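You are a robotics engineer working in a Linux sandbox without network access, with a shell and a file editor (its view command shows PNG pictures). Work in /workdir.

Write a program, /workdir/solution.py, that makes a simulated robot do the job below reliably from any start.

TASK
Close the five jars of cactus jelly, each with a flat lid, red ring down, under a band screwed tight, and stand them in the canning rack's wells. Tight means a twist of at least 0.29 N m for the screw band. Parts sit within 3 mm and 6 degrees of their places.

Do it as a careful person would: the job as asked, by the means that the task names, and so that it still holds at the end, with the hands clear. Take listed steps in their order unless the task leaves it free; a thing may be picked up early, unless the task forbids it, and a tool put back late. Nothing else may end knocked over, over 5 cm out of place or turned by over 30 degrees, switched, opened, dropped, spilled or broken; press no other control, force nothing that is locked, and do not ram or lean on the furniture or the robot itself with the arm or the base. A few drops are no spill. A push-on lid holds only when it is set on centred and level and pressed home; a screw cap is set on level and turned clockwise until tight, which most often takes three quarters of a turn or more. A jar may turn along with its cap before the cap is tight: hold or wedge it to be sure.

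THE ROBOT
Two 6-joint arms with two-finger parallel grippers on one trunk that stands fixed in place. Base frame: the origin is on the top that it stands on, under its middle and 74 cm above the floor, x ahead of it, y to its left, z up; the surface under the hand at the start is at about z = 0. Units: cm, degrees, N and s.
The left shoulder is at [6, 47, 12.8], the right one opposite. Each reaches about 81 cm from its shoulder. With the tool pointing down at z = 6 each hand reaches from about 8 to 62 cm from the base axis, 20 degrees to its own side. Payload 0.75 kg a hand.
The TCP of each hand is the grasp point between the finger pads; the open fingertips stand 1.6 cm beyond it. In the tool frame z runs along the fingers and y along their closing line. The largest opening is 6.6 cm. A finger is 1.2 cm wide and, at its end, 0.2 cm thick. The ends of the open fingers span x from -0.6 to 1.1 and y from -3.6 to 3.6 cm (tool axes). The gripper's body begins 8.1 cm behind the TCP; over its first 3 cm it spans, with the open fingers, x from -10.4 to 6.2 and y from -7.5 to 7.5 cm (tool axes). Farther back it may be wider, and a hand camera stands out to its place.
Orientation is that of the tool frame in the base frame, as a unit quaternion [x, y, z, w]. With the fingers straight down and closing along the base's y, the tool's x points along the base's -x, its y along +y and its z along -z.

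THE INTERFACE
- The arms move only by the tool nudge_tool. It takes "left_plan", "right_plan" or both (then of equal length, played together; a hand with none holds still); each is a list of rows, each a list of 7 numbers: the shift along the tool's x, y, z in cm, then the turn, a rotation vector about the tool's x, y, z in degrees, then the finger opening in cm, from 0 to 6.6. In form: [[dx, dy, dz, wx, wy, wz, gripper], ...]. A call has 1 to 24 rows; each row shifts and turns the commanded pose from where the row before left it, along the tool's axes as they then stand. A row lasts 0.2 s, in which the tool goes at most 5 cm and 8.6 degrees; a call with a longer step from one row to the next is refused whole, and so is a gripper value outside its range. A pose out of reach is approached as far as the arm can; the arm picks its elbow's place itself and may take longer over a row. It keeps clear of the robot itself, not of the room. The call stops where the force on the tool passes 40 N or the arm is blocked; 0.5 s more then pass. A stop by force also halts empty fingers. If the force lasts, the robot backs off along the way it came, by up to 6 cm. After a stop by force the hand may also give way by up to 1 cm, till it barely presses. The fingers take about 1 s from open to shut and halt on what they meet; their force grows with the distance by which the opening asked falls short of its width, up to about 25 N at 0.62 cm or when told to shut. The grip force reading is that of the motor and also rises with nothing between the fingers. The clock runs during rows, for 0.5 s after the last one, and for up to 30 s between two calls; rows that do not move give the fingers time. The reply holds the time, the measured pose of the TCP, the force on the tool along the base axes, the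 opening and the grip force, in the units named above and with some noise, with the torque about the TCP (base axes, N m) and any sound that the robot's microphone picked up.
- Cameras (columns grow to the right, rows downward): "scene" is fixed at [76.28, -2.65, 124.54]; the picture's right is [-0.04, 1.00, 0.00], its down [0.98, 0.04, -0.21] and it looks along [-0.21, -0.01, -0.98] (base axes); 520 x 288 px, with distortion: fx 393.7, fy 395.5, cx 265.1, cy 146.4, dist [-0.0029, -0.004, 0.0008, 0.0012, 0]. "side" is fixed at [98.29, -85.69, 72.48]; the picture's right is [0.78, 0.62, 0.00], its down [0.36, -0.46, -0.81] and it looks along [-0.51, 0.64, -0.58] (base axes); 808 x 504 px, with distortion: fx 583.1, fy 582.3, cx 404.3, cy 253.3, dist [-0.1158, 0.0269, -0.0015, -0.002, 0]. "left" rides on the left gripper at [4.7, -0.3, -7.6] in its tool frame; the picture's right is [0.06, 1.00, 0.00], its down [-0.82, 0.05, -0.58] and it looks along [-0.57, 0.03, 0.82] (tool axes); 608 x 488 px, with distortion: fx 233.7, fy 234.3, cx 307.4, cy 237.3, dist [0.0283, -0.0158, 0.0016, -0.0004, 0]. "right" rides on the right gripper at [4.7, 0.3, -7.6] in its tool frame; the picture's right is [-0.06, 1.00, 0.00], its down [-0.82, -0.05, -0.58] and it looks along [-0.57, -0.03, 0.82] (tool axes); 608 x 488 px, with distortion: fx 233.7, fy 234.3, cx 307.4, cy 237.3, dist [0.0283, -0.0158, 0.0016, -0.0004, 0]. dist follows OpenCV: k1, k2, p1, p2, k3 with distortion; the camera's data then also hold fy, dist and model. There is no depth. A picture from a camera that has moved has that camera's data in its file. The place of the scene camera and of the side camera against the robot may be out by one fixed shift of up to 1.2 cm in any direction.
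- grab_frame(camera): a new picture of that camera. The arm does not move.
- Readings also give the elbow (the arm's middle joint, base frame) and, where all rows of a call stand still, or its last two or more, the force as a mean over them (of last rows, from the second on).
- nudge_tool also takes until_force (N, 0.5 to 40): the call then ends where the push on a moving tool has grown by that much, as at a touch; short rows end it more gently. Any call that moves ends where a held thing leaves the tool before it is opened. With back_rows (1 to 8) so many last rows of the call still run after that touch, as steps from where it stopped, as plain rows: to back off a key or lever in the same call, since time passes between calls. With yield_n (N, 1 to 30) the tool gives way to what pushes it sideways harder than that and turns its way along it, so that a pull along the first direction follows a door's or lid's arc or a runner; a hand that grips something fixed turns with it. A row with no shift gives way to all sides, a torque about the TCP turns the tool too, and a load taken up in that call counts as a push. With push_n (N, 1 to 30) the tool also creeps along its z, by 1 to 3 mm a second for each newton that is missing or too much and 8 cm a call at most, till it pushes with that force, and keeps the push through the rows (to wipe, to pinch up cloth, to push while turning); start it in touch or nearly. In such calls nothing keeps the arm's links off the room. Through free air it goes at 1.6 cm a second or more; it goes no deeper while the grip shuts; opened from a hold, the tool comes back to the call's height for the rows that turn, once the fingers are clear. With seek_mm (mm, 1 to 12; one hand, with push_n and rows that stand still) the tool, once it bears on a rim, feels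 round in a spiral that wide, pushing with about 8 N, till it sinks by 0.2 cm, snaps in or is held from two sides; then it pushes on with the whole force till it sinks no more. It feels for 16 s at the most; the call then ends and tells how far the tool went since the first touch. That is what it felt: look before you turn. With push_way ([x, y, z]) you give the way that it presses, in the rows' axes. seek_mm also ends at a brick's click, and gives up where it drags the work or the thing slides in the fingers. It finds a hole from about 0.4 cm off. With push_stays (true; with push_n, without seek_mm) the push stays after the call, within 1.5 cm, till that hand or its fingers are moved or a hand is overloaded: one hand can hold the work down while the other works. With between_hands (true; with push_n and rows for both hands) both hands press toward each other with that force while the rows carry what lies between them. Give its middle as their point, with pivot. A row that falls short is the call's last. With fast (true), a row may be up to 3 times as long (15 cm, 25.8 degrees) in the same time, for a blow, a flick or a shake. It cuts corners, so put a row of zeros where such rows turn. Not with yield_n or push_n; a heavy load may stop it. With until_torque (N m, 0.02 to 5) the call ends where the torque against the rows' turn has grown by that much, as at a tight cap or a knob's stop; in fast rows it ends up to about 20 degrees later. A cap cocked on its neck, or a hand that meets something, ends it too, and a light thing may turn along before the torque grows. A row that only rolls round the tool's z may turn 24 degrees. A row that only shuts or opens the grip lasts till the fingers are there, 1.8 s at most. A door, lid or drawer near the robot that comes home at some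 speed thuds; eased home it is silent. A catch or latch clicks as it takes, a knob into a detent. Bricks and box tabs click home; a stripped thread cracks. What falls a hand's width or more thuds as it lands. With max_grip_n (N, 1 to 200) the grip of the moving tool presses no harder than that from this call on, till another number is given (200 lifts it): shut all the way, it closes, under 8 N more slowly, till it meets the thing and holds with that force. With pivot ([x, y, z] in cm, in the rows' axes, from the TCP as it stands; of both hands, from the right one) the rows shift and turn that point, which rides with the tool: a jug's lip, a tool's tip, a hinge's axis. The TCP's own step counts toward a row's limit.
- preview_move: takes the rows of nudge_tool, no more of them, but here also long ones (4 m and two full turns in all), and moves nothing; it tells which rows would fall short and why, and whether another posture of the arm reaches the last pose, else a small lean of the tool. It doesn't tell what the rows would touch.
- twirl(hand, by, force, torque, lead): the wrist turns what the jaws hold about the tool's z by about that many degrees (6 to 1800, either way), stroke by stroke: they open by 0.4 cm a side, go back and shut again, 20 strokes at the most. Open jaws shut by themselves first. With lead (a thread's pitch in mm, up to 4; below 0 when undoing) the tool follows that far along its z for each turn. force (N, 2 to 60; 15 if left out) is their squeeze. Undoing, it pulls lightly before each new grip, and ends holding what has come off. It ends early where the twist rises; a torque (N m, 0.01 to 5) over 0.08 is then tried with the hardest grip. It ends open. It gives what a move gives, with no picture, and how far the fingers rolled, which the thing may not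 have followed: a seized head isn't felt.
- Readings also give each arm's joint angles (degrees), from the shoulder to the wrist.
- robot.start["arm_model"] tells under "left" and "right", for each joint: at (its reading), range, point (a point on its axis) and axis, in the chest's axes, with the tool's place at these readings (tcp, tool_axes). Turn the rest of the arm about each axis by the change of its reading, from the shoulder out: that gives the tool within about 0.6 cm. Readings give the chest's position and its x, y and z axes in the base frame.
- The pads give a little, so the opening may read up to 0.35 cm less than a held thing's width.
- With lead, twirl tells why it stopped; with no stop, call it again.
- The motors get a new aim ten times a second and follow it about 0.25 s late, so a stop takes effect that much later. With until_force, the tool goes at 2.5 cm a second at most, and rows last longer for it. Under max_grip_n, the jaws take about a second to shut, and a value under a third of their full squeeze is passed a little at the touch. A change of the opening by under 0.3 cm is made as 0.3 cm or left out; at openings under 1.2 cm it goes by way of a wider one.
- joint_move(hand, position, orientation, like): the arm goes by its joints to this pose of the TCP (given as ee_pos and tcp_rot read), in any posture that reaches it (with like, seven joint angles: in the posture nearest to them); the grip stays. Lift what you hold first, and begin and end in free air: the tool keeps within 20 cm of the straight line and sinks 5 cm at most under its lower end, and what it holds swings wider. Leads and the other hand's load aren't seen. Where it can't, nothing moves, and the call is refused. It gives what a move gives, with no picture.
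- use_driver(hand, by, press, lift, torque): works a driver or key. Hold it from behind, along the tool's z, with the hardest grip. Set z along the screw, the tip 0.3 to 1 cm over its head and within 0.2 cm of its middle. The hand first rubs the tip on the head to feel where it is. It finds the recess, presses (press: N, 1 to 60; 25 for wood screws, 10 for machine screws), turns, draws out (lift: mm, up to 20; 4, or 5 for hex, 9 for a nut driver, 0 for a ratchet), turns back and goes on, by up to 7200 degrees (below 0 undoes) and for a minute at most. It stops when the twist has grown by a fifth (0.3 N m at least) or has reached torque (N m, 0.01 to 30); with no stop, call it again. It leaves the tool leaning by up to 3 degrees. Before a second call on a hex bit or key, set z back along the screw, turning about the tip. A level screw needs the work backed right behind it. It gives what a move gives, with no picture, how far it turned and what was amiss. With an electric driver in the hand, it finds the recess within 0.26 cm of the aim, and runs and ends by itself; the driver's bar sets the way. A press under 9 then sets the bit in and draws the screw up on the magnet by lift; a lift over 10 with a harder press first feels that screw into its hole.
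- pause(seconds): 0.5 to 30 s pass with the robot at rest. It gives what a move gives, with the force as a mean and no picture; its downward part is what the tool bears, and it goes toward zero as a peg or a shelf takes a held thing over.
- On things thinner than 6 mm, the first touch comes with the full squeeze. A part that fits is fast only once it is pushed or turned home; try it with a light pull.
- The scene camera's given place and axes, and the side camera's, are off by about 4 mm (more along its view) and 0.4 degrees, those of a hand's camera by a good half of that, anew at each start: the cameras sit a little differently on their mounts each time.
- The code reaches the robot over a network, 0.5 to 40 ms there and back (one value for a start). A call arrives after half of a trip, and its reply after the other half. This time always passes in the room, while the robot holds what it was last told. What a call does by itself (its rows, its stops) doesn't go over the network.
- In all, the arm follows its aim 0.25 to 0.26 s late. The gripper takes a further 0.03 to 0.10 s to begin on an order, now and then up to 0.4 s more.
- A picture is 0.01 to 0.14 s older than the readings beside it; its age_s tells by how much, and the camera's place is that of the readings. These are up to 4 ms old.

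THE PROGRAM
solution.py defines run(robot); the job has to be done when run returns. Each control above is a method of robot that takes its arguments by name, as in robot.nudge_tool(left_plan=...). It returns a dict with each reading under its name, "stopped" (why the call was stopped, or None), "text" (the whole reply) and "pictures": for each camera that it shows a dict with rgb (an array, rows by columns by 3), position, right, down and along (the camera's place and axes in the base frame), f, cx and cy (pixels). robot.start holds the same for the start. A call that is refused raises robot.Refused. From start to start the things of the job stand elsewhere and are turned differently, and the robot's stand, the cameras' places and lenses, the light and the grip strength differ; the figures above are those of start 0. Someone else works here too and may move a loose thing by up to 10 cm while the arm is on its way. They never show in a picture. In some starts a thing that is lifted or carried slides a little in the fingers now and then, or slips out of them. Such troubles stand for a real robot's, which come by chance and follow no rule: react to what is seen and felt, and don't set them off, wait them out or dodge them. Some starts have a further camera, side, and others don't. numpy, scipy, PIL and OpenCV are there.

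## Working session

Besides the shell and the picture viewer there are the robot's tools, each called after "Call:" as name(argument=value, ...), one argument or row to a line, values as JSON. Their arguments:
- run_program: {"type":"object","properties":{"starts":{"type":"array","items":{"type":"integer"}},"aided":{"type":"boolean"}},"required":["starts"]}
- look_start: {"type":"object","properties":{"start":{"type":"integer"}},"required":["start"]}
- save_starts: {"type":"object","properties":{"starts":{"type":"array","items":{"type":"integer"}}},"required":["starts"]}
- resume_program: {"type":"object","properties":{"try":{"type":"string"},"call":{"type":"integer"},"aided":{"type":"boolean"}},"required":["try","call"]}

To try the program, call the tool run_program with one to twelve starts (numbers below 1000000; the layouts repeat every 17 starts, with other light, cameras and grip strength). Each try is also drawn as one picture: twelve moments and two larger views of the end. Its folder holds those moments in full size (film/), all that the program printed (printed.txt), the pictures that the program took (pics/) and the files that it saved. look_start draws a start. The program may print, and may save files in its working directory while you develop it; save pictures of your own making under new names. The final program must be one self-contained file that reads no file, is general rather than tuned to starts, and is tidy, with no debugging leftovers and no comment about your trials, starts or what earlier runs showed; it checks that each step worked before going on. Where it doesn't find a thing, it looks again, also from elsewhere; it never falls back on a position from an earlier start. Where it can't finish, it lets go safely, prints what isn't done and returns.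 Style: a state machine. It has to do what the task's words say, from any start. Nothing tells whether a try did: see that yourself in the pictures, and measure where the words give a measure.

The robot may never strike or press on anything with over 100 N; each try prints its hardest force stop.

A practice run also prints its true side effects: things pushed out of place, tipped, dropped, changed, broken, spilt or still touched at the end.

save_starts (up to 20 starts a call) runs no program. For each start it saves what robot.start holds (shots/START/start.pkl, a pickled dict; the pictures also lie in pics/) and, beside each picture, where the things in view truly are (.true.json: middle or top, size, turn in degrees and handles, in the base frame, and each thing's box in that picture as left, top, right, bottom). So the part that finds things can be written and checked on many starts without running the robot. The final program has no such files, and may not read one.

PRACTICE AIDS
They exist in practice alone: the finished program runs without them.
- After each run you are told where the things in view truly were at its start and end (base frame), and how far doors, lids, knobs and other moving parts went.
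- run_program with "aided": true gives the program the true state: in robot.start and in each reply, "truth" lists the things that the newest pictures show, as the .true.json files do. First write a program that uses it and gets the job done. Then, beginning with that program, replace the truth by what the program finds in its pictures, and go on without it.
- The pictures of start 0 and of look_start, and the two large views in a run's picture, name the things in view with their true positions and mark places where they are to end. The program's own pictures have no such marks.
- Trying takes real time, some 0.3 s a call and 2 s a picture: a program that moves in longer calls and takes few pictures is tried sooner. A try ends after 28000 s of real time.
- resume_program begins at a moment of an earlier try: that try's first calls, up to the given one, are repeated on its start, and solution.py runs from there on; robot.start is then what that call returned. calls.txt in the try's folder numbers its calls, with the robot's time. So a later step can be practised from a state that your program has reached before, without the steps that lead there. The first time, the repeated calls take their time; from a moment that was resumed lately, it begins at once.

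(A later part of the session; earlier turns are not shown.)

```bash
cd /workdir && cat src/b_vision.py
```

```text
# ---------------------------------------------------------------- pictures

GREY, RED, GOLD, JELLY = range(4)
ALL, NEAR, FAR, WALL, FOOT = 0, 1, -1, 2, 3

# Radius and height of each kind of part.
BULK = {"lid": (3.36, 0.3), "band": (3.7, 1.65), "jar": (3.4, 9.6), "lying jar": (3.4, 9.6), "closed jar": (3.7, 10.02),
        "rack": (12.3, 3.85)}

# The edges of each part, from the middle of its top: radius, height, rounding (of a wall: its length),
# the side of the part that shows it, channel, sign of the outward step.
EDGES = {
    "lid": [(3.36, -0.03, 0.0, ALL, GREY, 0), (2.86, 0.0, 0.0, ALL, GREY, 0), (2.57, -0.08, 0.0, ALL, GREY, 0),
            (1.22, -0.08, 0.0, ALL, GREY, 0), (0.97, -0.06, 0.0, ALL, GREY, 0)],
    "band": [(2.81, 0.0, 0.0, ALL, GREY, 0), (2.80, -0.05, 0.0, NEAR, GOLD, 1),
             (3.29, -0.17, 0.30, FAR, GOLD, -1), (3.53, -1.42, 0.10, NEAR, GOLD, -1)],
    "jar": [(2.82, 0.0, 0.0, NEAR, RED, -1), (2.83, -0.70, 0.0, FAR, RED, -1),
            (3.20, -0.54, 0.0, NEAR, GREY, 0), (3.20, 0.0, 0.0, FAR, GREY, 0)],
    "lying jar": [(2.95, -2.4, 6.2, WALL, JELLY, -1), (2.95, -8.85, 0.0, FOOT, JELLY, -1), (2.85, -0.7, 0.0, NEAR, JELLY, 0),
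                  (3.2, -0.54, 0.0, NEAR, GREY, 0), (3.2, 0.0, 0.0, NEAR, GREY, 0)],
    "closed jar": [(3.55, -1.65, 0.0, NEAR, GOLD, 0), (3.29, -0.30, 0.30, NEAR, GOLD, 0), (3.55, -0.4, 1.0, WALL, GOLD, -1)],
    "well": [(3.75, 0.0, 0.18, ALL, GREY, 0), (3.75, 0.0, -0.18, ALL, GREY, 0)],
}
# The edges that a jar shows from the side, counted from its foot.
FLANK = [(3.41, 6.0, 5.0, WALL, GREY, 0), (3.1, 6.0, 5.0, WALL, GREY, 0), (3.1, 6.0, 5.0, WALL, RED, -1),
         (3.1, 0.75, 0.0, NEAR, GREY, 0), (3.1, 0.75, 0.0, NEAR, RED, -1), (2.7, 0.7, 0.7, NEAR, GREY, 0)]

# A finger in the tool frame, y counted outward from its pad.
TIP_Z, TIP_FRONT, TIP_BACK, TIP_THICK = 1.56, -0.09, 0.88, 0.21
FRONT_EDGE, BACK_EDGE = np.array([-1.09, 0.30, -3.0]), np.array([0.30, 0.64, -1.5])
PAD, HEEL = np.array([0.4, 0.0, TIP_Z]), np.array([TIP_BACK, 0.0, TIP_Z])
# The open fingertips are too close for a jar, but the fingers' back edges spread: here they fit its neck, and its band.
WAIST, ROOT = np.array([1.28, 0.0, -0.44]), np.array([1.88, 0.0, -3.44])


def jelly_share(colours):
    """Even behind the glass's reflections, jelly is less green than wood, board or label."""
    r, g, b = np.moveaxis(colours, -1, 0)
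    return np.clip((r + b - 2 * g) / (r + b + 2 * g + 60) / 0.1 - 0.2, 0, 1)


class Shot:
    """A picture and the pose of its camera."""

    def __init__(self, picture):
        self.image = np.asarray(picture["rgb"], np.float32)
        self.origin = np.array(picture["position"], float)
        u, _, v = np.linalg.svd(np.array([picture["right"], picture["down"], picture["along"]], float))
        self.axes = u @ v
        self.focal = np.array([picture["f"], picture.get("fy", picture["f"])], float)
        self.middle = np.array([picture["cx"], picture["cy"]], float)
        self.dist = np.array(picture.get("dist", [0.0] * 5), float)
        self.clear = np.zeros(self.image.shape[:2], np.uint8)
        self.clear[3:-3, 3:-3] = 1
        self.slope_cache = {}

    def move(self, shift, rotation):
        self.origin = rotation @ self.origin + shift
        self.axes = self.axes @ rotation.T

    def project(self, points):
        q = (np.asarray(points, float) - self.origin) @ self.axes.T
        depth = np.maximum(q[..., 2], 0.05)
        x, y = q[..., 0] / depth, q[..., 1] / depth
        r = np.minimum(x * x + y * y, 3.0)
        k1, k2, p1, p2, k3 = self.dist
        gain = 1 + r * (k1 + r * (k2 + r * k3))
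        bent = [x * gain + 2 * p1 * x * y + p2 * (r + 2 * x * x), y * gain + p1 * (r + 2 * y * y) + 2 * p2 * x * y]
        return np.stack(bent, -1) * self.focal + self.middle

    def ray(self, pixels):
        lens = np.array([[self.focal[0], 0, self.middle[0]], [0, self.focal[1], self.middle[1]], [0, 0, 1]])
        q = cv2.undistortPoints(np.asarray(pixels, float).reshape(-1, 1, 2), lens, self.dist).reshape(-1, 2)
        return unit(np.c_[q, np.ones(len(q))] @ self.axes)

    def depth(self, point):
        return float((point - self.origin) @ self.axes[2])

    @staticmethod
    def pick(layer, pixels, mode=cv2.INTER_LINEAR):
        grid = np.asarray(pixels, np.float32)
        grid = grid if grid.ndim == 3 else grid.reshape(-1, 1, 2)
        return cv2.remap(layer, grid, None, mode).reshape(np.shape(pixels)[:-1] + layer.shape[2:])

    def shows(self, pixels):
        return self.pick(self.clear, pixels, cv2.INTER_NEAREST) > 0

    def colours(self, points):
        pixels = self.project(points)
        return self.pick(self.image, pixels)[self.shows(pixels)]

    def slopes(self, channel, blur):
        """The channel's gradient, along columns and along rows."""
        if (channel, blur) not in self.slope_cache:
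            image = cv2.GaussianBlur(self.image, (0, 0), blur)
            r, g, b = np.moveaxis(image, 2, 0)
            if channel == GREY:
                layer = np.dstack([90 * np.log((r + g + b) / 3 + 50), 260 * (r - b) / (r + b + 60)])
            elif channel == JELLY:
                layer = 60 * jelly_share(image)
            elif channel == RED:
                layer = 150 * (r - g) / (r + g + 30)
            else:
                layer = 200 * ((r + g) / 2 - b) / ((r + g) / 2 + b + 40)
            gain = max(1.0, blur) / 8
            self.slope_cache[channel, blur] = [cv2.Sobel(layer, -1, i, 1 - i) * gain for i in (1, 0)]
        return self.slope_cache[channel, blur]

    def edge_strength(self, pixels, outward, channel, sign, blur):
        """How sharply the channel steps across an edge at these pixels (points by samples)."""
        gx, gy = (self.pick(layer, pixels) for layer in self.slopes(channel, blur))
        nx, ny = outward[:, None, 0].astype(np.float32), outward[:, None, 1].astype(np.float32)
        if channel == GREY:
            nx, ny = nx[..., None], ny[..., None]
        across, along = gx * nx + gy * ny, gx * ny - gy * nx
        if channel == GREY:
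            return np.linalg.norm(across, axis=-1) - 0.7 * np.linalg.norm(along, axis=-1)
        return (sign * across if sign else np.abs(across)) - 0.7 * np.abs(along)

    def hide(self, points, margin=0):
        """Marks the outline of these points as not to be read."""
        hull = cv2.convexHull(np.clip(self.project(points), -4000, 4000).astype(np.int32))
        cv2.fillConvexPoly(self.clear, hull, 0)
        if margin:
            cv2.polylines(self.clear, [hull], True, 0, 2 * margin)

    def hide_ahead(self, points, margin):
        """The same for a thing that may reach round behind the camera."""
        ahead = points[unit(points - self.origin) @ self.axes[2] > 0.45]
        if len(ahead) > 2:
            self.hide(ahead, margin)

    def hide_fingers(self, position, axes, opening):
        front, back = np.array([TIP_FRONT, 0, TIP_Z]), np.array([TIP_BACK, 0, TIP_Z])
        outer = back + [0, TIP_THICK, 0]
        blade = [front, back, outer, front + 2.4 * FRONT_EDGE, outer + 3.2 * BACK_EDGE, [-2.0, 3.0, -5.6]]
        root = list(itertools.product((-2.0, 2.35), (0.75, 4.4), (-3.3, -6.5)))
        for part, side in itertools.product((blade, root), (1, -1)):
            self.hide(position + ((np.array(part) + [0, opening / 2, 0]) * [1, side, 1]) @ axes.T, 4)
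        palm = np.array(list(itertools.product((-8.0, -1.5), (-6.0, 6.0), (-6.3, -7.5))))
        self.hide(position + palm @ axes.T)


def best_along(strength, steps):
    """For each row of samples, where its peak lies, and how high it is."""
    rows = np.arange(len(strength))
    i = np.clip(strength.argmax(1), 1, len(steps) - 2)
    before, peak, after = strength[rows, i - 1], strength[rows, i], strength[rows, i + 1]
    bend = np.minimum(before - 2 * peak + after, -1e-6)
    where = steps[i] + np.clip(0.5 * (before - after) / bend, -1, 1) * (steps[1] - steps[0])
    return where, np.where((peak >= before) & (peak >= after), peak, 0.0)


def finger_edges(opening):
    """Points on the fingers' outline as the hand camera sees it, and the way it runs there."""
    front, back = np.array([TIP_FRONT, opening / 2, TIP_Z]), np.array([TIP_BACK, opening / 2, TIP_Z])
    long, short = np.linspace(0.12, 1, 10)[:, None], np.linspace(0.2, 0.8, 6)[:, None]
    points = np.vstack([back + [0, TIP_THICK, 0] + long * BACK_EDGE, back + short * (front - back),
                        front + long * FRONT_EDGE])
    ways = np.vstack([0 * long + BACK_EDGE, 0 * short + back - front, 0 * long - FRONT_EDGE])
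    return np.vstack([points, points * [1, -1, 1]]), np.vstack([ways, ways * [-1, 1, -1]])


def camera_error(shot, opening, guess):
    """How far a hand camera truly sits from its given place, told by the fingers. The shot is in tool axes."""
    points, ways = finger_edges(opening)
    light = cv2.GaussianBlur(np.log(shot.image.mean(2) + 30), (0, 0), 0.7)
    shift = np.array(guess, float)
    for span in (14, 9, 5, 3, 2):
        pixels = shot.project(points - shift)
        along = unit(shot.project(points - shift + 0.01 * ways) - pixels)
        outward = np.c_[along[:, 1], -along[:, 0]]
        steps = np.arange(-span, span + 0.1, 0.5)
        line = pixels[:, None] + steps[:, None] * outward[:, None]
        rise = shot.pick(light, line + 0.5 * outward[:, None]) - shot.pick(light, line - 0.5 * outward[:, None])
        where, height = best_along(np.sign(rise.sum()) * rise, steps)
        found, good = pixels + where[:, None] * outward, height > 0.05

        def misfit(x):
            return np.r_[np.sum((shot.project(points - x) - found) * outward, 1)[good], x]

        shift = least_squares(misfit, shift, loss="cauchy", f_scale=span / 4).x
    return shift, float(np.sum(np.abs(misfit(shift)[:-3]) < 0.8) / len(points))


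class Part:
    """A round part: the middle of its top, its axis, and how well it fitted the picture that it was seen in."""

    def __init__(self, kind, centre, normal=UP, quality=0.0, shown=0.0):
        self.kind, self.centre, self.normal = kind, np.array(centre, float), np.array(normal, float)
        self.quality, self.shown = quality, shown

    @property
    def lean(self):
        return angle_between(self.normal, UP)

    @property
    def foot(self):
        return self.centre - BULK[self.kind][1] * self.normal

    @property
    def middle(self):
        return (self.centre + self.foot) / 2

    def moved(self, shift, rotation):
        return Part(self.kind, rotation @ self.centre + shift, rotation @ self.normal, self.quality, self.shown)

    def outline(self):
        radius, height = BULK[self.kind]
        levels = np.linspace(self.centre, self.foot, int(height / 3) + 2)
        return (levels[:, None] + radius * spokes(self.normal, 16)).reshape(-1, 3)

    def distance(self, points):
        radius, height = BULK[self.kind]
        along = (points - self.centre) @ self.normal
        out = np.linalg.norm(points - self.centre - along[:, None] * self.normal, axis=1) - radius
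        return beyond(np.c_[out, np.abs(along + height / 2) - height / 2])


def beyond(excess):
    """The distance from a solid, given how far points lie beyond each pair of its faces."""
    return np.linalg.norm(np.maximum(excess, 0), axis=1) + np.minimum(excess.max(1), 0)


def edges_of(kind, from_side=False):
    flank = FLANK if kind == "closed jar" or kind == "jar" and from_side else []
    return EDGES[kind] + [(radius, height - BULK[kind][1], *rest) for radius, height, *rest in flank]


def edge_points(shot, edge, centre, normal, count):
    radius, height, rounding, side = edge[:4]
    if side == WALL:
        toward = cross(cross(normal, shot.origin - centre), normal)
        angle = np.degrees(np.arccos(min(radius / size(toward), 1)))
        out = np.repeat([turn(normal, sign * angle) @ unit(toward) for sign in (1, -1)], int(count * rounding / 20) + 3, 0)
        heights = np.tile(np.linspace(height, height - rounding, len(out) // 2), 2)[:, None]
        along = np.sign(cross(out, toward) @ normal)[:, None] * normal
        return centre + heights * normal + radius * out, along, np.full(len(out), angle > 30)
    out = spokes(normal, count)
    along = cross(normal, out)
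    points = centre + height * normal + radius * out
    sight = unit(shot.origin - points)
    if rounding:
        points = points + rounding * unit(cross(along, sight)) * np.sign(sight @ normal)[:, None]
    facing = np.sum(out * sight, 1) * (sight @ normal if side == FOOT else 1)
    return points, along, np.ones(count, bool) if side == ALL else side * facing > 0


def edge_pixels(shot, edge, centre, normal, count):
    points, along, facing = edge_points(shot, edge, centre, normal, count)
    pixels = shot.project(points)
    way = unit(shot.project(points + 0.01 * along) - pixels)
    outward = np.c_[way[:, 1], -way[:, 0]]
    return points, pixels, outward * np.sign(np.sum(outward * (pixels - pixels.mean(0)))), facing


def agreement(shot, edges, drawn, place, blur):
    """How well drawn edges agree with the picture in each of many trials; place gives their pixels in these."""
    total, count, whole = 0.0, 0.0, 0
    for edge, (points, pixels, outward, facing) in zip(edges, drawn):
        if facing.any():
            at = place(points[facing, None], pixels[facing, None]).astype(np.float32)
            strength, shown = np.maximum(shot.edge_strength(at, outward[facing], *edge[4:], blur), 0), shot.shows(at)
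            total, count, whole = total + np.sum(shown * strength / (strength + 4), 0), count + shown.sum(0), whole + facing.sum()
    return np.atleast_1d(total / (count + 0.25 * whole + 1e-6))


def slide_search(shot, edges, centre, normal, reach, deep):
    """Slides the part's edges over the picture, by up to reach cm across and deep cm in depth."""
    depth = shot.depth(centre)
    span = max(2.0, reach * shot.focal[0] / depth)
    step = max(1.0, span / 14)
    blur = 0.8 if step < 1.3 else 1.4 if step < 2.4 else 2.2
    grid = np.arange(-span, span + 0.01, step)
    shifts = np.array([s for s in itertools.product(grid, grid) if np.hypot(*s) <= span + 0.01])
    growth = max(edge[0] for edge in edges) * shot.focal[0] / depth * deep / depth
    pivot, best = shot.project(centre), (-1.0, None, None)
    drawn = [edge_pixels(shot, edge, centre, normal, int(14 * edge[0]) + 4) for edge in edges]
    for scale in 1 + np.linspace(-1, 1, 2 * int(np.ceil(growth / step)) + 1) * deep / depth:
        score = agreement(shot, edges, drawn, lambda _, pixels: pivot + (pixels - pivot) * scale + shifts, blur)
        if score.max() > best[0]:
            best = (score.max(), shifts[score.argmax()], scale)
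    ray = shot.ray(pivot + best[1])[0]
    return shot.origin + ray * depth / best[2] / (ray @ shot.axes[2])


def locate_held(shot, held, slide, swivel):
    """Fits a part that is held, given in tool axes. Between the fingers it can only slide (cm) and swivel (degrees)."""
    (p, r), edges, pivot = shot.tool, edges_of(held.kind, True), PAD if held.kind == "band" else WAIST
    if held.kind != "band":
        held = held.moved(-EY * (held.centre + held.normal * ((pivot - held.centre) @ held.normal))[1], np.eye(3))
    sideways = unit(cross(EY, held.normal))
    for axis, span, far in ((EY, swivel, slide), (sideways, swivel / 3, 0.45), (EY, swivel / 2, slide / 2), (sideways, 4, 0.15)):
        slides, trials = box((-far, far), (0, 0), (-far, far), 0.15), []
        for angle in 2.0 * np.arange(-(span // 2), span // 2 + 1):
            part = held.moved(pivot - turn(axis, angle) @ pivot, turn(axis, angle))
            drawn = [edge_pixels(shot, edge, p + r @ part.centre, r @ part.normal, int(10 * edge[0]) + 4) for edge in edges]
            score = agreement(shot, edges, drawn, lambda points, _: shot.project(points + slides @ r.T), 2.2)
            score = score - 0.02 * np.linalg.norm(slides, axis=1) - 0.001 * abs(angle)
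            trials.append((score.max(), part.moved(slides[score.argmax()], np.eye(3))))
        held = max(trials, key=lambda trial: trial[0])[1]
    return locate(shot, held.kind, p + r @ held.centre, r @ held.normal, 0.0, 0.1, 2.0, True).moved(-r.T @ p, r.T)


def find_edges(shot, edges, centre, normal, span):
    """Points of the part's edges in view: place, outward way in the picture, the real edge's offset, its strength."""
    steps, found, whole = np.arange(-span - 0.5, span + 0.6, 0.5), [], 0
    for edge in edges:
        points, pixels, outward, facing = edge_pixels(shot, edge, centre, normal, int(26 * edge[0]) + 4)
        strength = shot.edge_strength(pixels[:, None] + steps[:, None] * outward[:, None], outward, *edge[4:], 0.8)
        found.append(np.column_stack([points, outward, *best_along(strength, steps)])[facing & shot.shows(pixels)])
        whole += facing.sum()
    shot.edge_ids = np.concatenate([[i] * len(f) for i, f in enumerate(found)])  # DEV
    found = np.vstack(found)
    return found[:, :3], found[:, 3:5], found[:, 5], found[:, 6], len(found) / max(whole, 1)


def locate(shot, kind, centre, normal=UP, reach=1.0, deep=0.5, lean=3.0, from_side=False):
    """Fits a part near a guess; reach, deep (cm) and lean (degrees) tell how far off the guess may be."""
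    edges, centre, normal = edges_of(kind, from_side), np.array(centre, float), unit(np.array(normal, float))
    if shot.depth(centre) < 4:
        return Part(kind, centre, normal)
    guess, sight, tips, slack = centre, unit(centre - shot.origin), spokes(normal, 4)[:2], max(deep, 0.05)
    while reach > 0.12:
        centre = slide_search(shot, edges, centre, normal, reach, deep)
        reach, deep = reach / 4, deep / 2
    prior = np.vstack([np.r_[0.4 * sight / slack, 0, 0], np.eye(5)[3:] * 1.5 / lean, np.eye(5)[:3] * 0.3])
    for span in (2.5, 2.5, 2.0, 1.5, 1.5):
        points, outward, offset, strength, shown = find_edges(shot, edges, centre, normal, span)
        if np.sum(strength > 1.2) < 15:
            return Part(kind, centre, normal, 0.0, shown)
        pixels = shot.project(points)
        moves = np.sum((shot.project(points + 0.01 * np.eye(3)[:, None]) - pixels) * outward, 2).T / 0.01
        arms = (points - centre) * RADIAN
        rows = np.c_[moves, (arms @ normal)[:, None] * (moves @ tips.T) - (arms @ tips.T) * (moves @ normal)[:, None]]
        drift = np.r_[prior[:3] @ np.r_[guess - centre, -(tips @ normal) / RADIAN], 0, 0, 0]
        sure, x = np.where(strength > 1.2, np.abs(strength) / (np.abs(strength) + 3), 0), np.zeros(5)
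        for scale in np.array([4, 2, 1, 1, 1]) * span / 4:
            weighted = rows.T * sure / (1 + ((rows @ x - offset) / scale) ** 2)
            x = np.linalg.solve(weighted @ rows + prior.T @ prior, weighted @ offset + prior.T @ drift)
        centre, normal = centre + x[:3], unit(normal + RADIAN * x[3:] @ tips)
    return Part(kind, centre, normal, np.mean((sure > 0) & (np.abs(rows @ x - offset) < 0.7)), shown)


def locate_tilted(shot, part):
    """A part that has fitted poorly may lie at a slant."""
    if part.quality > 0.58:
        return part
    slants = [turn(axis, 15) @ part.normal for axis in spokes(part.normal, 6)]
    fits = [locate(shot, part.kind, part.centre, normal, 0.8, 1.2, 12.0) for normal in slants]
    return max([part, *fits], key=lambda fit: fit.quality * min(fit.shown + 0.4, 1) + 0.05 * (fit is part))


def draw(shot, kind, seen, canvas, zoom=1, corner=(0, 0), colour=(0, 255, 0)):  # DEV
    for edge in edges_of(kind, True):  # DEV
        _, pixels, _, facing = edge_pixels(shot, edge, seen.centre, seen.normal, 40)  # DEV
        for p in ((pixels - corner + 0.5) * zoom - 0.5)[facing & shot.shows(pixels)]:  # DEV
            cv2.circle(canvas, (int(p[0] * 16), int(p[1] * 16)), 12, colour, -1, 8, 4)  # DEV


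def ground_plan(shot, height, reach, scale=5):
    """The picture laid out on a level plane round the camera's foot: the plane's points and their pixels."""
    steps = np.arange(-reach, reach, 1 / scale)
    x, y = np.meshgrid(steps + shot.origin[0], steps + shot.origin[1], indexing="ij")
    points = np.dstack([x, y, np.full_like(x, height)])
    pixels = shot.project(points)
    pixels[unit(points - shot.origin) @ shot.axes[2] < 0.52] = -10
    return points, pixels


def round_things(shot, height, reach, most=14):
    """Where rings about as wide as a jar's mouth show, if they lie at this height."""
    points, pixels = ground_plan(shot, height, reach)
    shown = cv2.erode(shot.shows(pixels).astype(np.float32), np.ones((3, 3)))
    r, g, b = np.moveaxis(cv2.GaussianBlur(shot.pick(shot.image, pixels), (0, 0), 0.7), 2, 0)
    tensor = 0
    for layer in (90 * np.log((r + g + b) / 3 + 50), 260 * (r - b) / (r + b + 60), 150 * (r - g) / (r + g + 30)):
        tensor = tensor + (cv2.Sobel(layer, -1, 1, 0) + 1j * cv2.Sobel(layer, -1, 0, 1)) ** 2 / 64
    tensor = shown * tensor / (np.abs(tensor) + 9)
    steps = np.arange(-22, 23) / 5
    offset = steps + 1j * steps[:, None]
    ring = np.exp(-((np.abs(offset) - 3.1) / 0.6) ** 2).astype(np.float32)
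    radial = (ring * np.exp(2j * np.angle(offset))).astype(np.complex64)
    score = sum(cv2.filter2D(np.ascontiguousarray(part(tensor), np.float32), -1, part(radial).copy()) for part in (np.real, np.imag))
    score = score / (0.7 * cv2.filter2D(shown, -1, ring) + 0.3 * ring.sum())
    peaks = (score == cv2.dilate(score, np.ones((21, 21)))) & (score > 0.2)
    order = np.argsort(-score[peaks])[:most]
    return points[peaks][order], score[peaks][order]


def colour_shares(shot, centre, normal, radii):
    """The shares of red, gold and grey on circles round a point."""
    colours = shot.colours(centre + np.multiply.outer(radii, spokes(normal, 36)).reshape(-1, 3))
    if len(colours) < 10:
        return 0.0, 0.0, 0.0
    r, g, b = colours.T + 4
    red = (g < 0.55 * r) & (b > 0.75 * g)
    gold = (b < 0.56 * g) & (g > 0.6 * r)
    grey = np.minimum(b, g) > 0.72 * r
    return red.mean(), gold.mean(), grey.mean()
```

```bash
cd /workdir && cat src/d_find.py src/e_room.py
```

```text
# ---------------------------------------------------------------- finding the parts

USUAL_TOP = {"lid": 2.58, "band": 2.65, "jar": 10.6}


def kind_by_colour(shot, centre, normal=UP):
    red, _, grey = colour_shares(shot, centre, normal, [0.6, 1.4, 2.1])
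    _, gold_rim, grey_rim = colour_shares(shot, centre, normal, [3.0, 3.2, 3.4])
    if gold_rim > 0.35:
        return "band"
    if red > 0.15:
        return "jar"
    return "lid" if min(grey, grey_rim) > 0.5 else None


def parts_in(shot, kinds, height, rough=False):
    """The parts of these kinds that a picture shows with their tops near a height. Rough, while its tilt is unknown."""
    found = []
    for centre, score in zip(*round_things(shot, height, 36)):
        kind, distance = kind_by_colour(shot, centre), size(centre - shot.origin)
        if score > 0.45 and kind in kinds:
            part = locate(shot, kind, centre, UP, 1.0, 0.1 * distance if rough else 1.6, 8.0)
            part = part if rough or distance > 30 else locate_tilted(shot, part)
            if part.quality > 0.35 and part.shown > 0.4:
                found.append(part)
    return found


def rim_paleness(shot, jar):
    """A jar's mouth has a pale rim, while the wood shows through its foot."""
    out = spokes(jar.normal, 36)
    colours = shot.colours((jar.centre - 0.27 * jar.normal + 3.2 * out)[out @ unit(shot.origin - jar.centre) > 0.4])
    return np.median(colours[:, 2] / (colours[:, 0] + 15)) if len(colours) > 2 else 0.7


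def locate_lying(shot, middle, yaw, floor, reach):
    """Fits a jar that lies on its side, by its middle and the heading of its mouth."""
    radius, height = BULK["lying jar"]
    for reach, deep, lean in ((reach, 0.6, 10.0), (0.5, 0.1, 3.0), (0.0, 0.1, 3.0)):
        jar = locate(shot, "lying jar", middle + height / 2 * heading(yaw), heading(yaw), reach, deep, lean)
        middle, yaw = on_plane(shot, jar.middle, floor + radius), bearing(jar.normal)
    return Part("lying jar", middle + height / 2 * heading(yaw), heading(yaw), jar.quality, jar.shown)


def lying_jars_in(shot, floor):
    """Patches of jelly are tried as jars on their sides, turned every way. floor gives the height under a point."""
    points, pixels = ground_plan(shot, BULK["lying jar"][0], 26, 2)
    jelly = cv2.GaussianBlur(np.float32(jelly_share(shot.pick(shot.image, pixels)) > 0.8) * shot.shows(pixels), (0, 0), 6)
    found = []
    for middle in points[(jelly == cv2.dilate(jelly, np.ones((13, 13)))) & (jelly > 0.2)]:
        fits = [locate_lying(shot, middle, yaw, floor(middle), 3.5) for yaw in range(0, 360, 20)]
        jar = max(fits, key=lambda fit: fit.quality * fit.shown)
        ways = [jar, locate_lying(shot, jar.middle, bearing(-jar.normal), floor(middle), 0.6)]
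        found.append(max(ways, key=lambda way: rim_paleness(shot, way) + 0.3 * way.quality))
    return [jar for jar in found if jar.quality > 0.4 and jar.shown > 0.55]


def on_plane(shot, point, height):
    """Where the line of sight through a point meets a level plane."""
    way = point - shot.origin
    return shot.origin + way * (height - shot.origin[2]) / way[2]


def adjust(arm, shots, kinds):
    """Calibrates an arm by pictures of the parts as they lie."""
    places = {}
    for rough in (True, False):
        arm.model.sightings = []
        for shot in shots:
            arm.place(shot)
            for part in parts_in(shot, kinds, USUAL_TOP[kinds[0]], rough):
                at = on_plane(shot, part.centre, USUAL_TOP[part.kind])
                near = [key for key in places if key[0] == part.kind and apart(places[key], at) < 4.5]
                if part.shown > 0.6 and size(at - shot.origin) < (33 if rough else 38):
                    arm.note(shot, near[0] if near else (part.kind, at.tobytes()), USUAL_TOP[part.kind], part)
            if rough and arm.model.sightings:
                places = arm.model.calibrate()
    if len(arm.model.sightings) < 6:
        raise Trouble(f"the {arm.hand} camera sees too few parts to be calibrated")
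    arm.model.calibrate()


# ---------------------------------------------------------------- the fixtures

CARD_SIZE, CARD_LEAN = (30.4, 42.0), 28.0
MAT_SIZE, MAT_TOP = (32.8, 40.2), 1.0
BOARD_SIZE = (33.0, 27.6)
RACK_RADIUS, RACK_FLOOR = 12.3, 0.8
WELLS, WELL_CIRCLE, WELL_HEIGHT = 5, 8.33, 3.65


class Spot:
    """Where a fixture stands and how it is turned."""

    def __init__(self, x, y, yaw=0.0, quality=0.0):
        self.origin, self.yaw, self.axes, self.quality = np.array([x, y, 0.0]), yaw, turn(UP, yaw), quality

    def world(self, points):
        return np.asarray(points, float) @ self.axes.T + self.origin

    def local(self, points):
        return (np.asarray(points, float) - self.origin) @ self.axes

    def inside(self, point, extent):
        """How far a point lies inside the fixture's edge."""
        return float(np.min(np.array(extent) / 2 - np.abs(self.local(point)[:2])))


def frame_outline(length, width):
    """Points round a rectangle and the outward way at each."""
    run = np.linspace(-0.46, 0.46, 16)[:, None]
    sides = [(sign * a * depth / 2 + run * b * breadth, sign * a + 0 * run)
             for a, b, depth, breadth in ((EX, EY, length, width), (EY, EX, width, length)) for sign in (1, -1)]
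    return np.vstack([side[0] for side in sides]), np.vstack([side[1] for side in sides])


def outline(name):
    if name == "rack":
        return RACK_RADIUS * spokes(UP, 48) + RACK_FLOOR * UP, spokes(UP, 48)
    if name == "card":
        points, outward = frame_outline(*CARD_SIZE)
        lean, low = turn(EY, 90 - CARD_LEAN), points[:, 0] > -0.15 * CARD_SIZE[0]
        return (points[low] - CARD_SIZE[0] / 2 * EX) @ lean.T, outward[low] @ lean.T
    points, outward = frame_outline(*(MAT_SIZE if name == "mat" else BOARD_SIZE))
    return points + MAT_TOP * UP, outward


def fit_outline(shot, name, middle, spans):
    """Finds a pale fixture on the wooden top, by the step in colour round it; spans are x, y and turn."""
    points, outward = outline(name)
    r, g, b = np.moveaxis(cv2.GaussianBlur(shot.image, (0, 0), 0.8), 2, 0)
    warmth = np.where((r + g + b > 130) & (shot.clear > 0), (r - b + 2 * (r - g)) / (r + g + b + 30), np.nan)
    best, spans = np.array(middle, float), np.array(spans, float)
    for step in (1.2, 0.4, 0.15):
        steps = np.array([step, step, 2.5 * step])
        xs, ys, yaws = (at + gap * np.arange(-(span // gap), span // gap + 1) for at, span, gap in zip(best, spans, steps))
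        places, found = np.array(list(itertools.product(xs, ys, [0.0])))[:, None], []
        for yaw in yaws:
            inner, outer = (shot.pick(warmth, shot.project(places + (points + side * (0.3 + step / 2) * outward) @ turn(UP, yaw).T))
                            for side in (-1, 1))
            score = np.mean(np.tanh(np.nan_to_num(outer - inner) / 0.05), 1)
            found.append((score.max(), *places[score.argmax(), 0, :2], yaw))
        quality, *best = max(found)
        spans = np.minimum(spans, 1.5 * steps)
    return Spot(*best, quality)


def wells_of(rack):
    return [rack.world(WELL_CIRCLE * heading(72.0 * k) + WELL_HEIGHT * UP) for k in range(WELLS)]


def find_rack(shot, guess, span):
    """The rack's place by its plate, and its turn by its rings; of the five like turns, the nearest to the guess."""
    x, y = fit_outline(shot, "rack", (*guess.origin[:2], 0.0), (span, span, 0.0)).origin[:2]
    shifts = np.array(list(itertools.product(range(-6, 7, 2), repeat=2)))

    def rings_show(rack):
        drawn = [edge_pixels(shot, edge, well, UP, 40)[1:3] for well in wells_of(rack) for edge in EDGES["well"]]
        pixels, outward = np.concatenate(drawn, axis=1)
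        strength = np.maximum(shot.edge_strength(pixels[:, None] + shifts, outward, GREY, 0, 1.4), 0)
        return np.sum(shot.shows(pixels[:, None] + shifts) * strength / (strength + 4), 0).max()

    return max((Spot(x, y, guess.yaw + yaw) for yaw in np.arange(-36, 36, 1.5)), key=rings_show)


def wells_in(shot, rack, numbers=range(WELLS)):
    """The rings that a picture shows well, by their numbers."""
    seen = {k: locate(shot, "well", wells_of(rack)[k], UP, 0.8, 0.5, 1.0) for k in numbers}
    return {k: well for k, well in seen.items() if well.quality > 0.38 and well.shown > 0.5}


def rack_through(centres, weights, guess):
    """The rack whose wells lie nearest to these centres; a single well leaves its turn as guessed."""
    numbers = list(centres)
    given = np.array([centres[k][:2] for k in numbers])

    def misfit(x):
        gaps = (np.array(wells_of(Spot(*x)))[numbers, :2] - given) * np.array(weights)[:, None]
        return np.r_[gaps.ravel(), 0.02 * (x[2] - guess.yaw)]

    return Spot(*least_squares(misfit, [*guess.origin[:2], guess.yaw], loss="soft_l1", f_scale=0.06).x)


class Room:
    """The fixtures and the loose parts as they were last seen."""

    def __init__(self, scene):
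        self.parts = []
        self.fit(scene)

    def fit(self, scene):
        self.card = fit_outline(scene, "card", (28, -5, 0), (14, 16, 24))
        self.mat = fit_outline(scene, "mat", (52, 28, 0), (14, 14, 15))
        self.board = fit_outline(scene, "board", (52, -40, 0), (14, 14, 15))
        self.rack = fit_outline(scene, "rack", (50, -5, 0), (20, 20, 0))

    def floor(self, point):
        """The height of the surface under a point."""
        if max(self.mat.inside(point, MAT_SIZE), self.board.inside(point, BOARD_SIZE)) > 0:
            return MAT_TOP
        return RACK_FLOOR if apart(point, self.rack.origin) < RACK_RADIUS else 0.0

    def shift(self, by):
        self.card, self.mat, self.board, self.rack = (
            Spot(*(spot.origin + by)[:2], spot.yaw) for spot in (self.card, self.mat, self.board, self.rack))

    def card_distance(self, points):
        half = np.array([*CARD_SIZE, 1.0]) / 2
        return beyond(np.abs(self.card.local(points) @ turn(EY, 90 - CARD_LEAN) + half * [1, 0, 1]) - half).min()

    def distance(self, points, spare=()):
        """The least distance of these points from the card, the rack and the parts, but for the spared ones."""
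        gaps = [self.card_distance(points)]
        gaps += [part.distance(points).min() for part in self.parts if part not in spare]
        if self.rack not in spare:
            gaps.append(Part("rack", at_height(self.rack.origin, BULK["rack"][1])).distance(points).min())
        return float(min(gaps))

    def hide_card(self, shot):
        """Its drawings of bands and jars are not to be taken for parts."""
        face = box((-CARD_SIZE[0], 0), np.array([-0.5, 0.5]) * CARD_SIZE[1], (0, 0))
        shot.hide_ahead(self.card.world(face @ turn(EY, 90 - CARD_LEAN).T), 2)

    def of_kind(self, *kinds):
        return [part for part in self.parts if part.kind in kinds]

    def at(self, part):
        """What is now known to be in a part's place."""
        return next((known for known in self.of_kind(part.kind) if apart(known.centre, part.centre) < 3.5), part)

    def forget(self, *parts):
        self.parts = [part for part in self.parts if part not in parts]

    def learn(self, part):
        """Takes note of a part, in place of whatever was known to be there."""
        self.forget(*[known for known in self.parts if apart(known.middle, part.middle) < 3.5])
        self.parts.append(part)
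        return part
```

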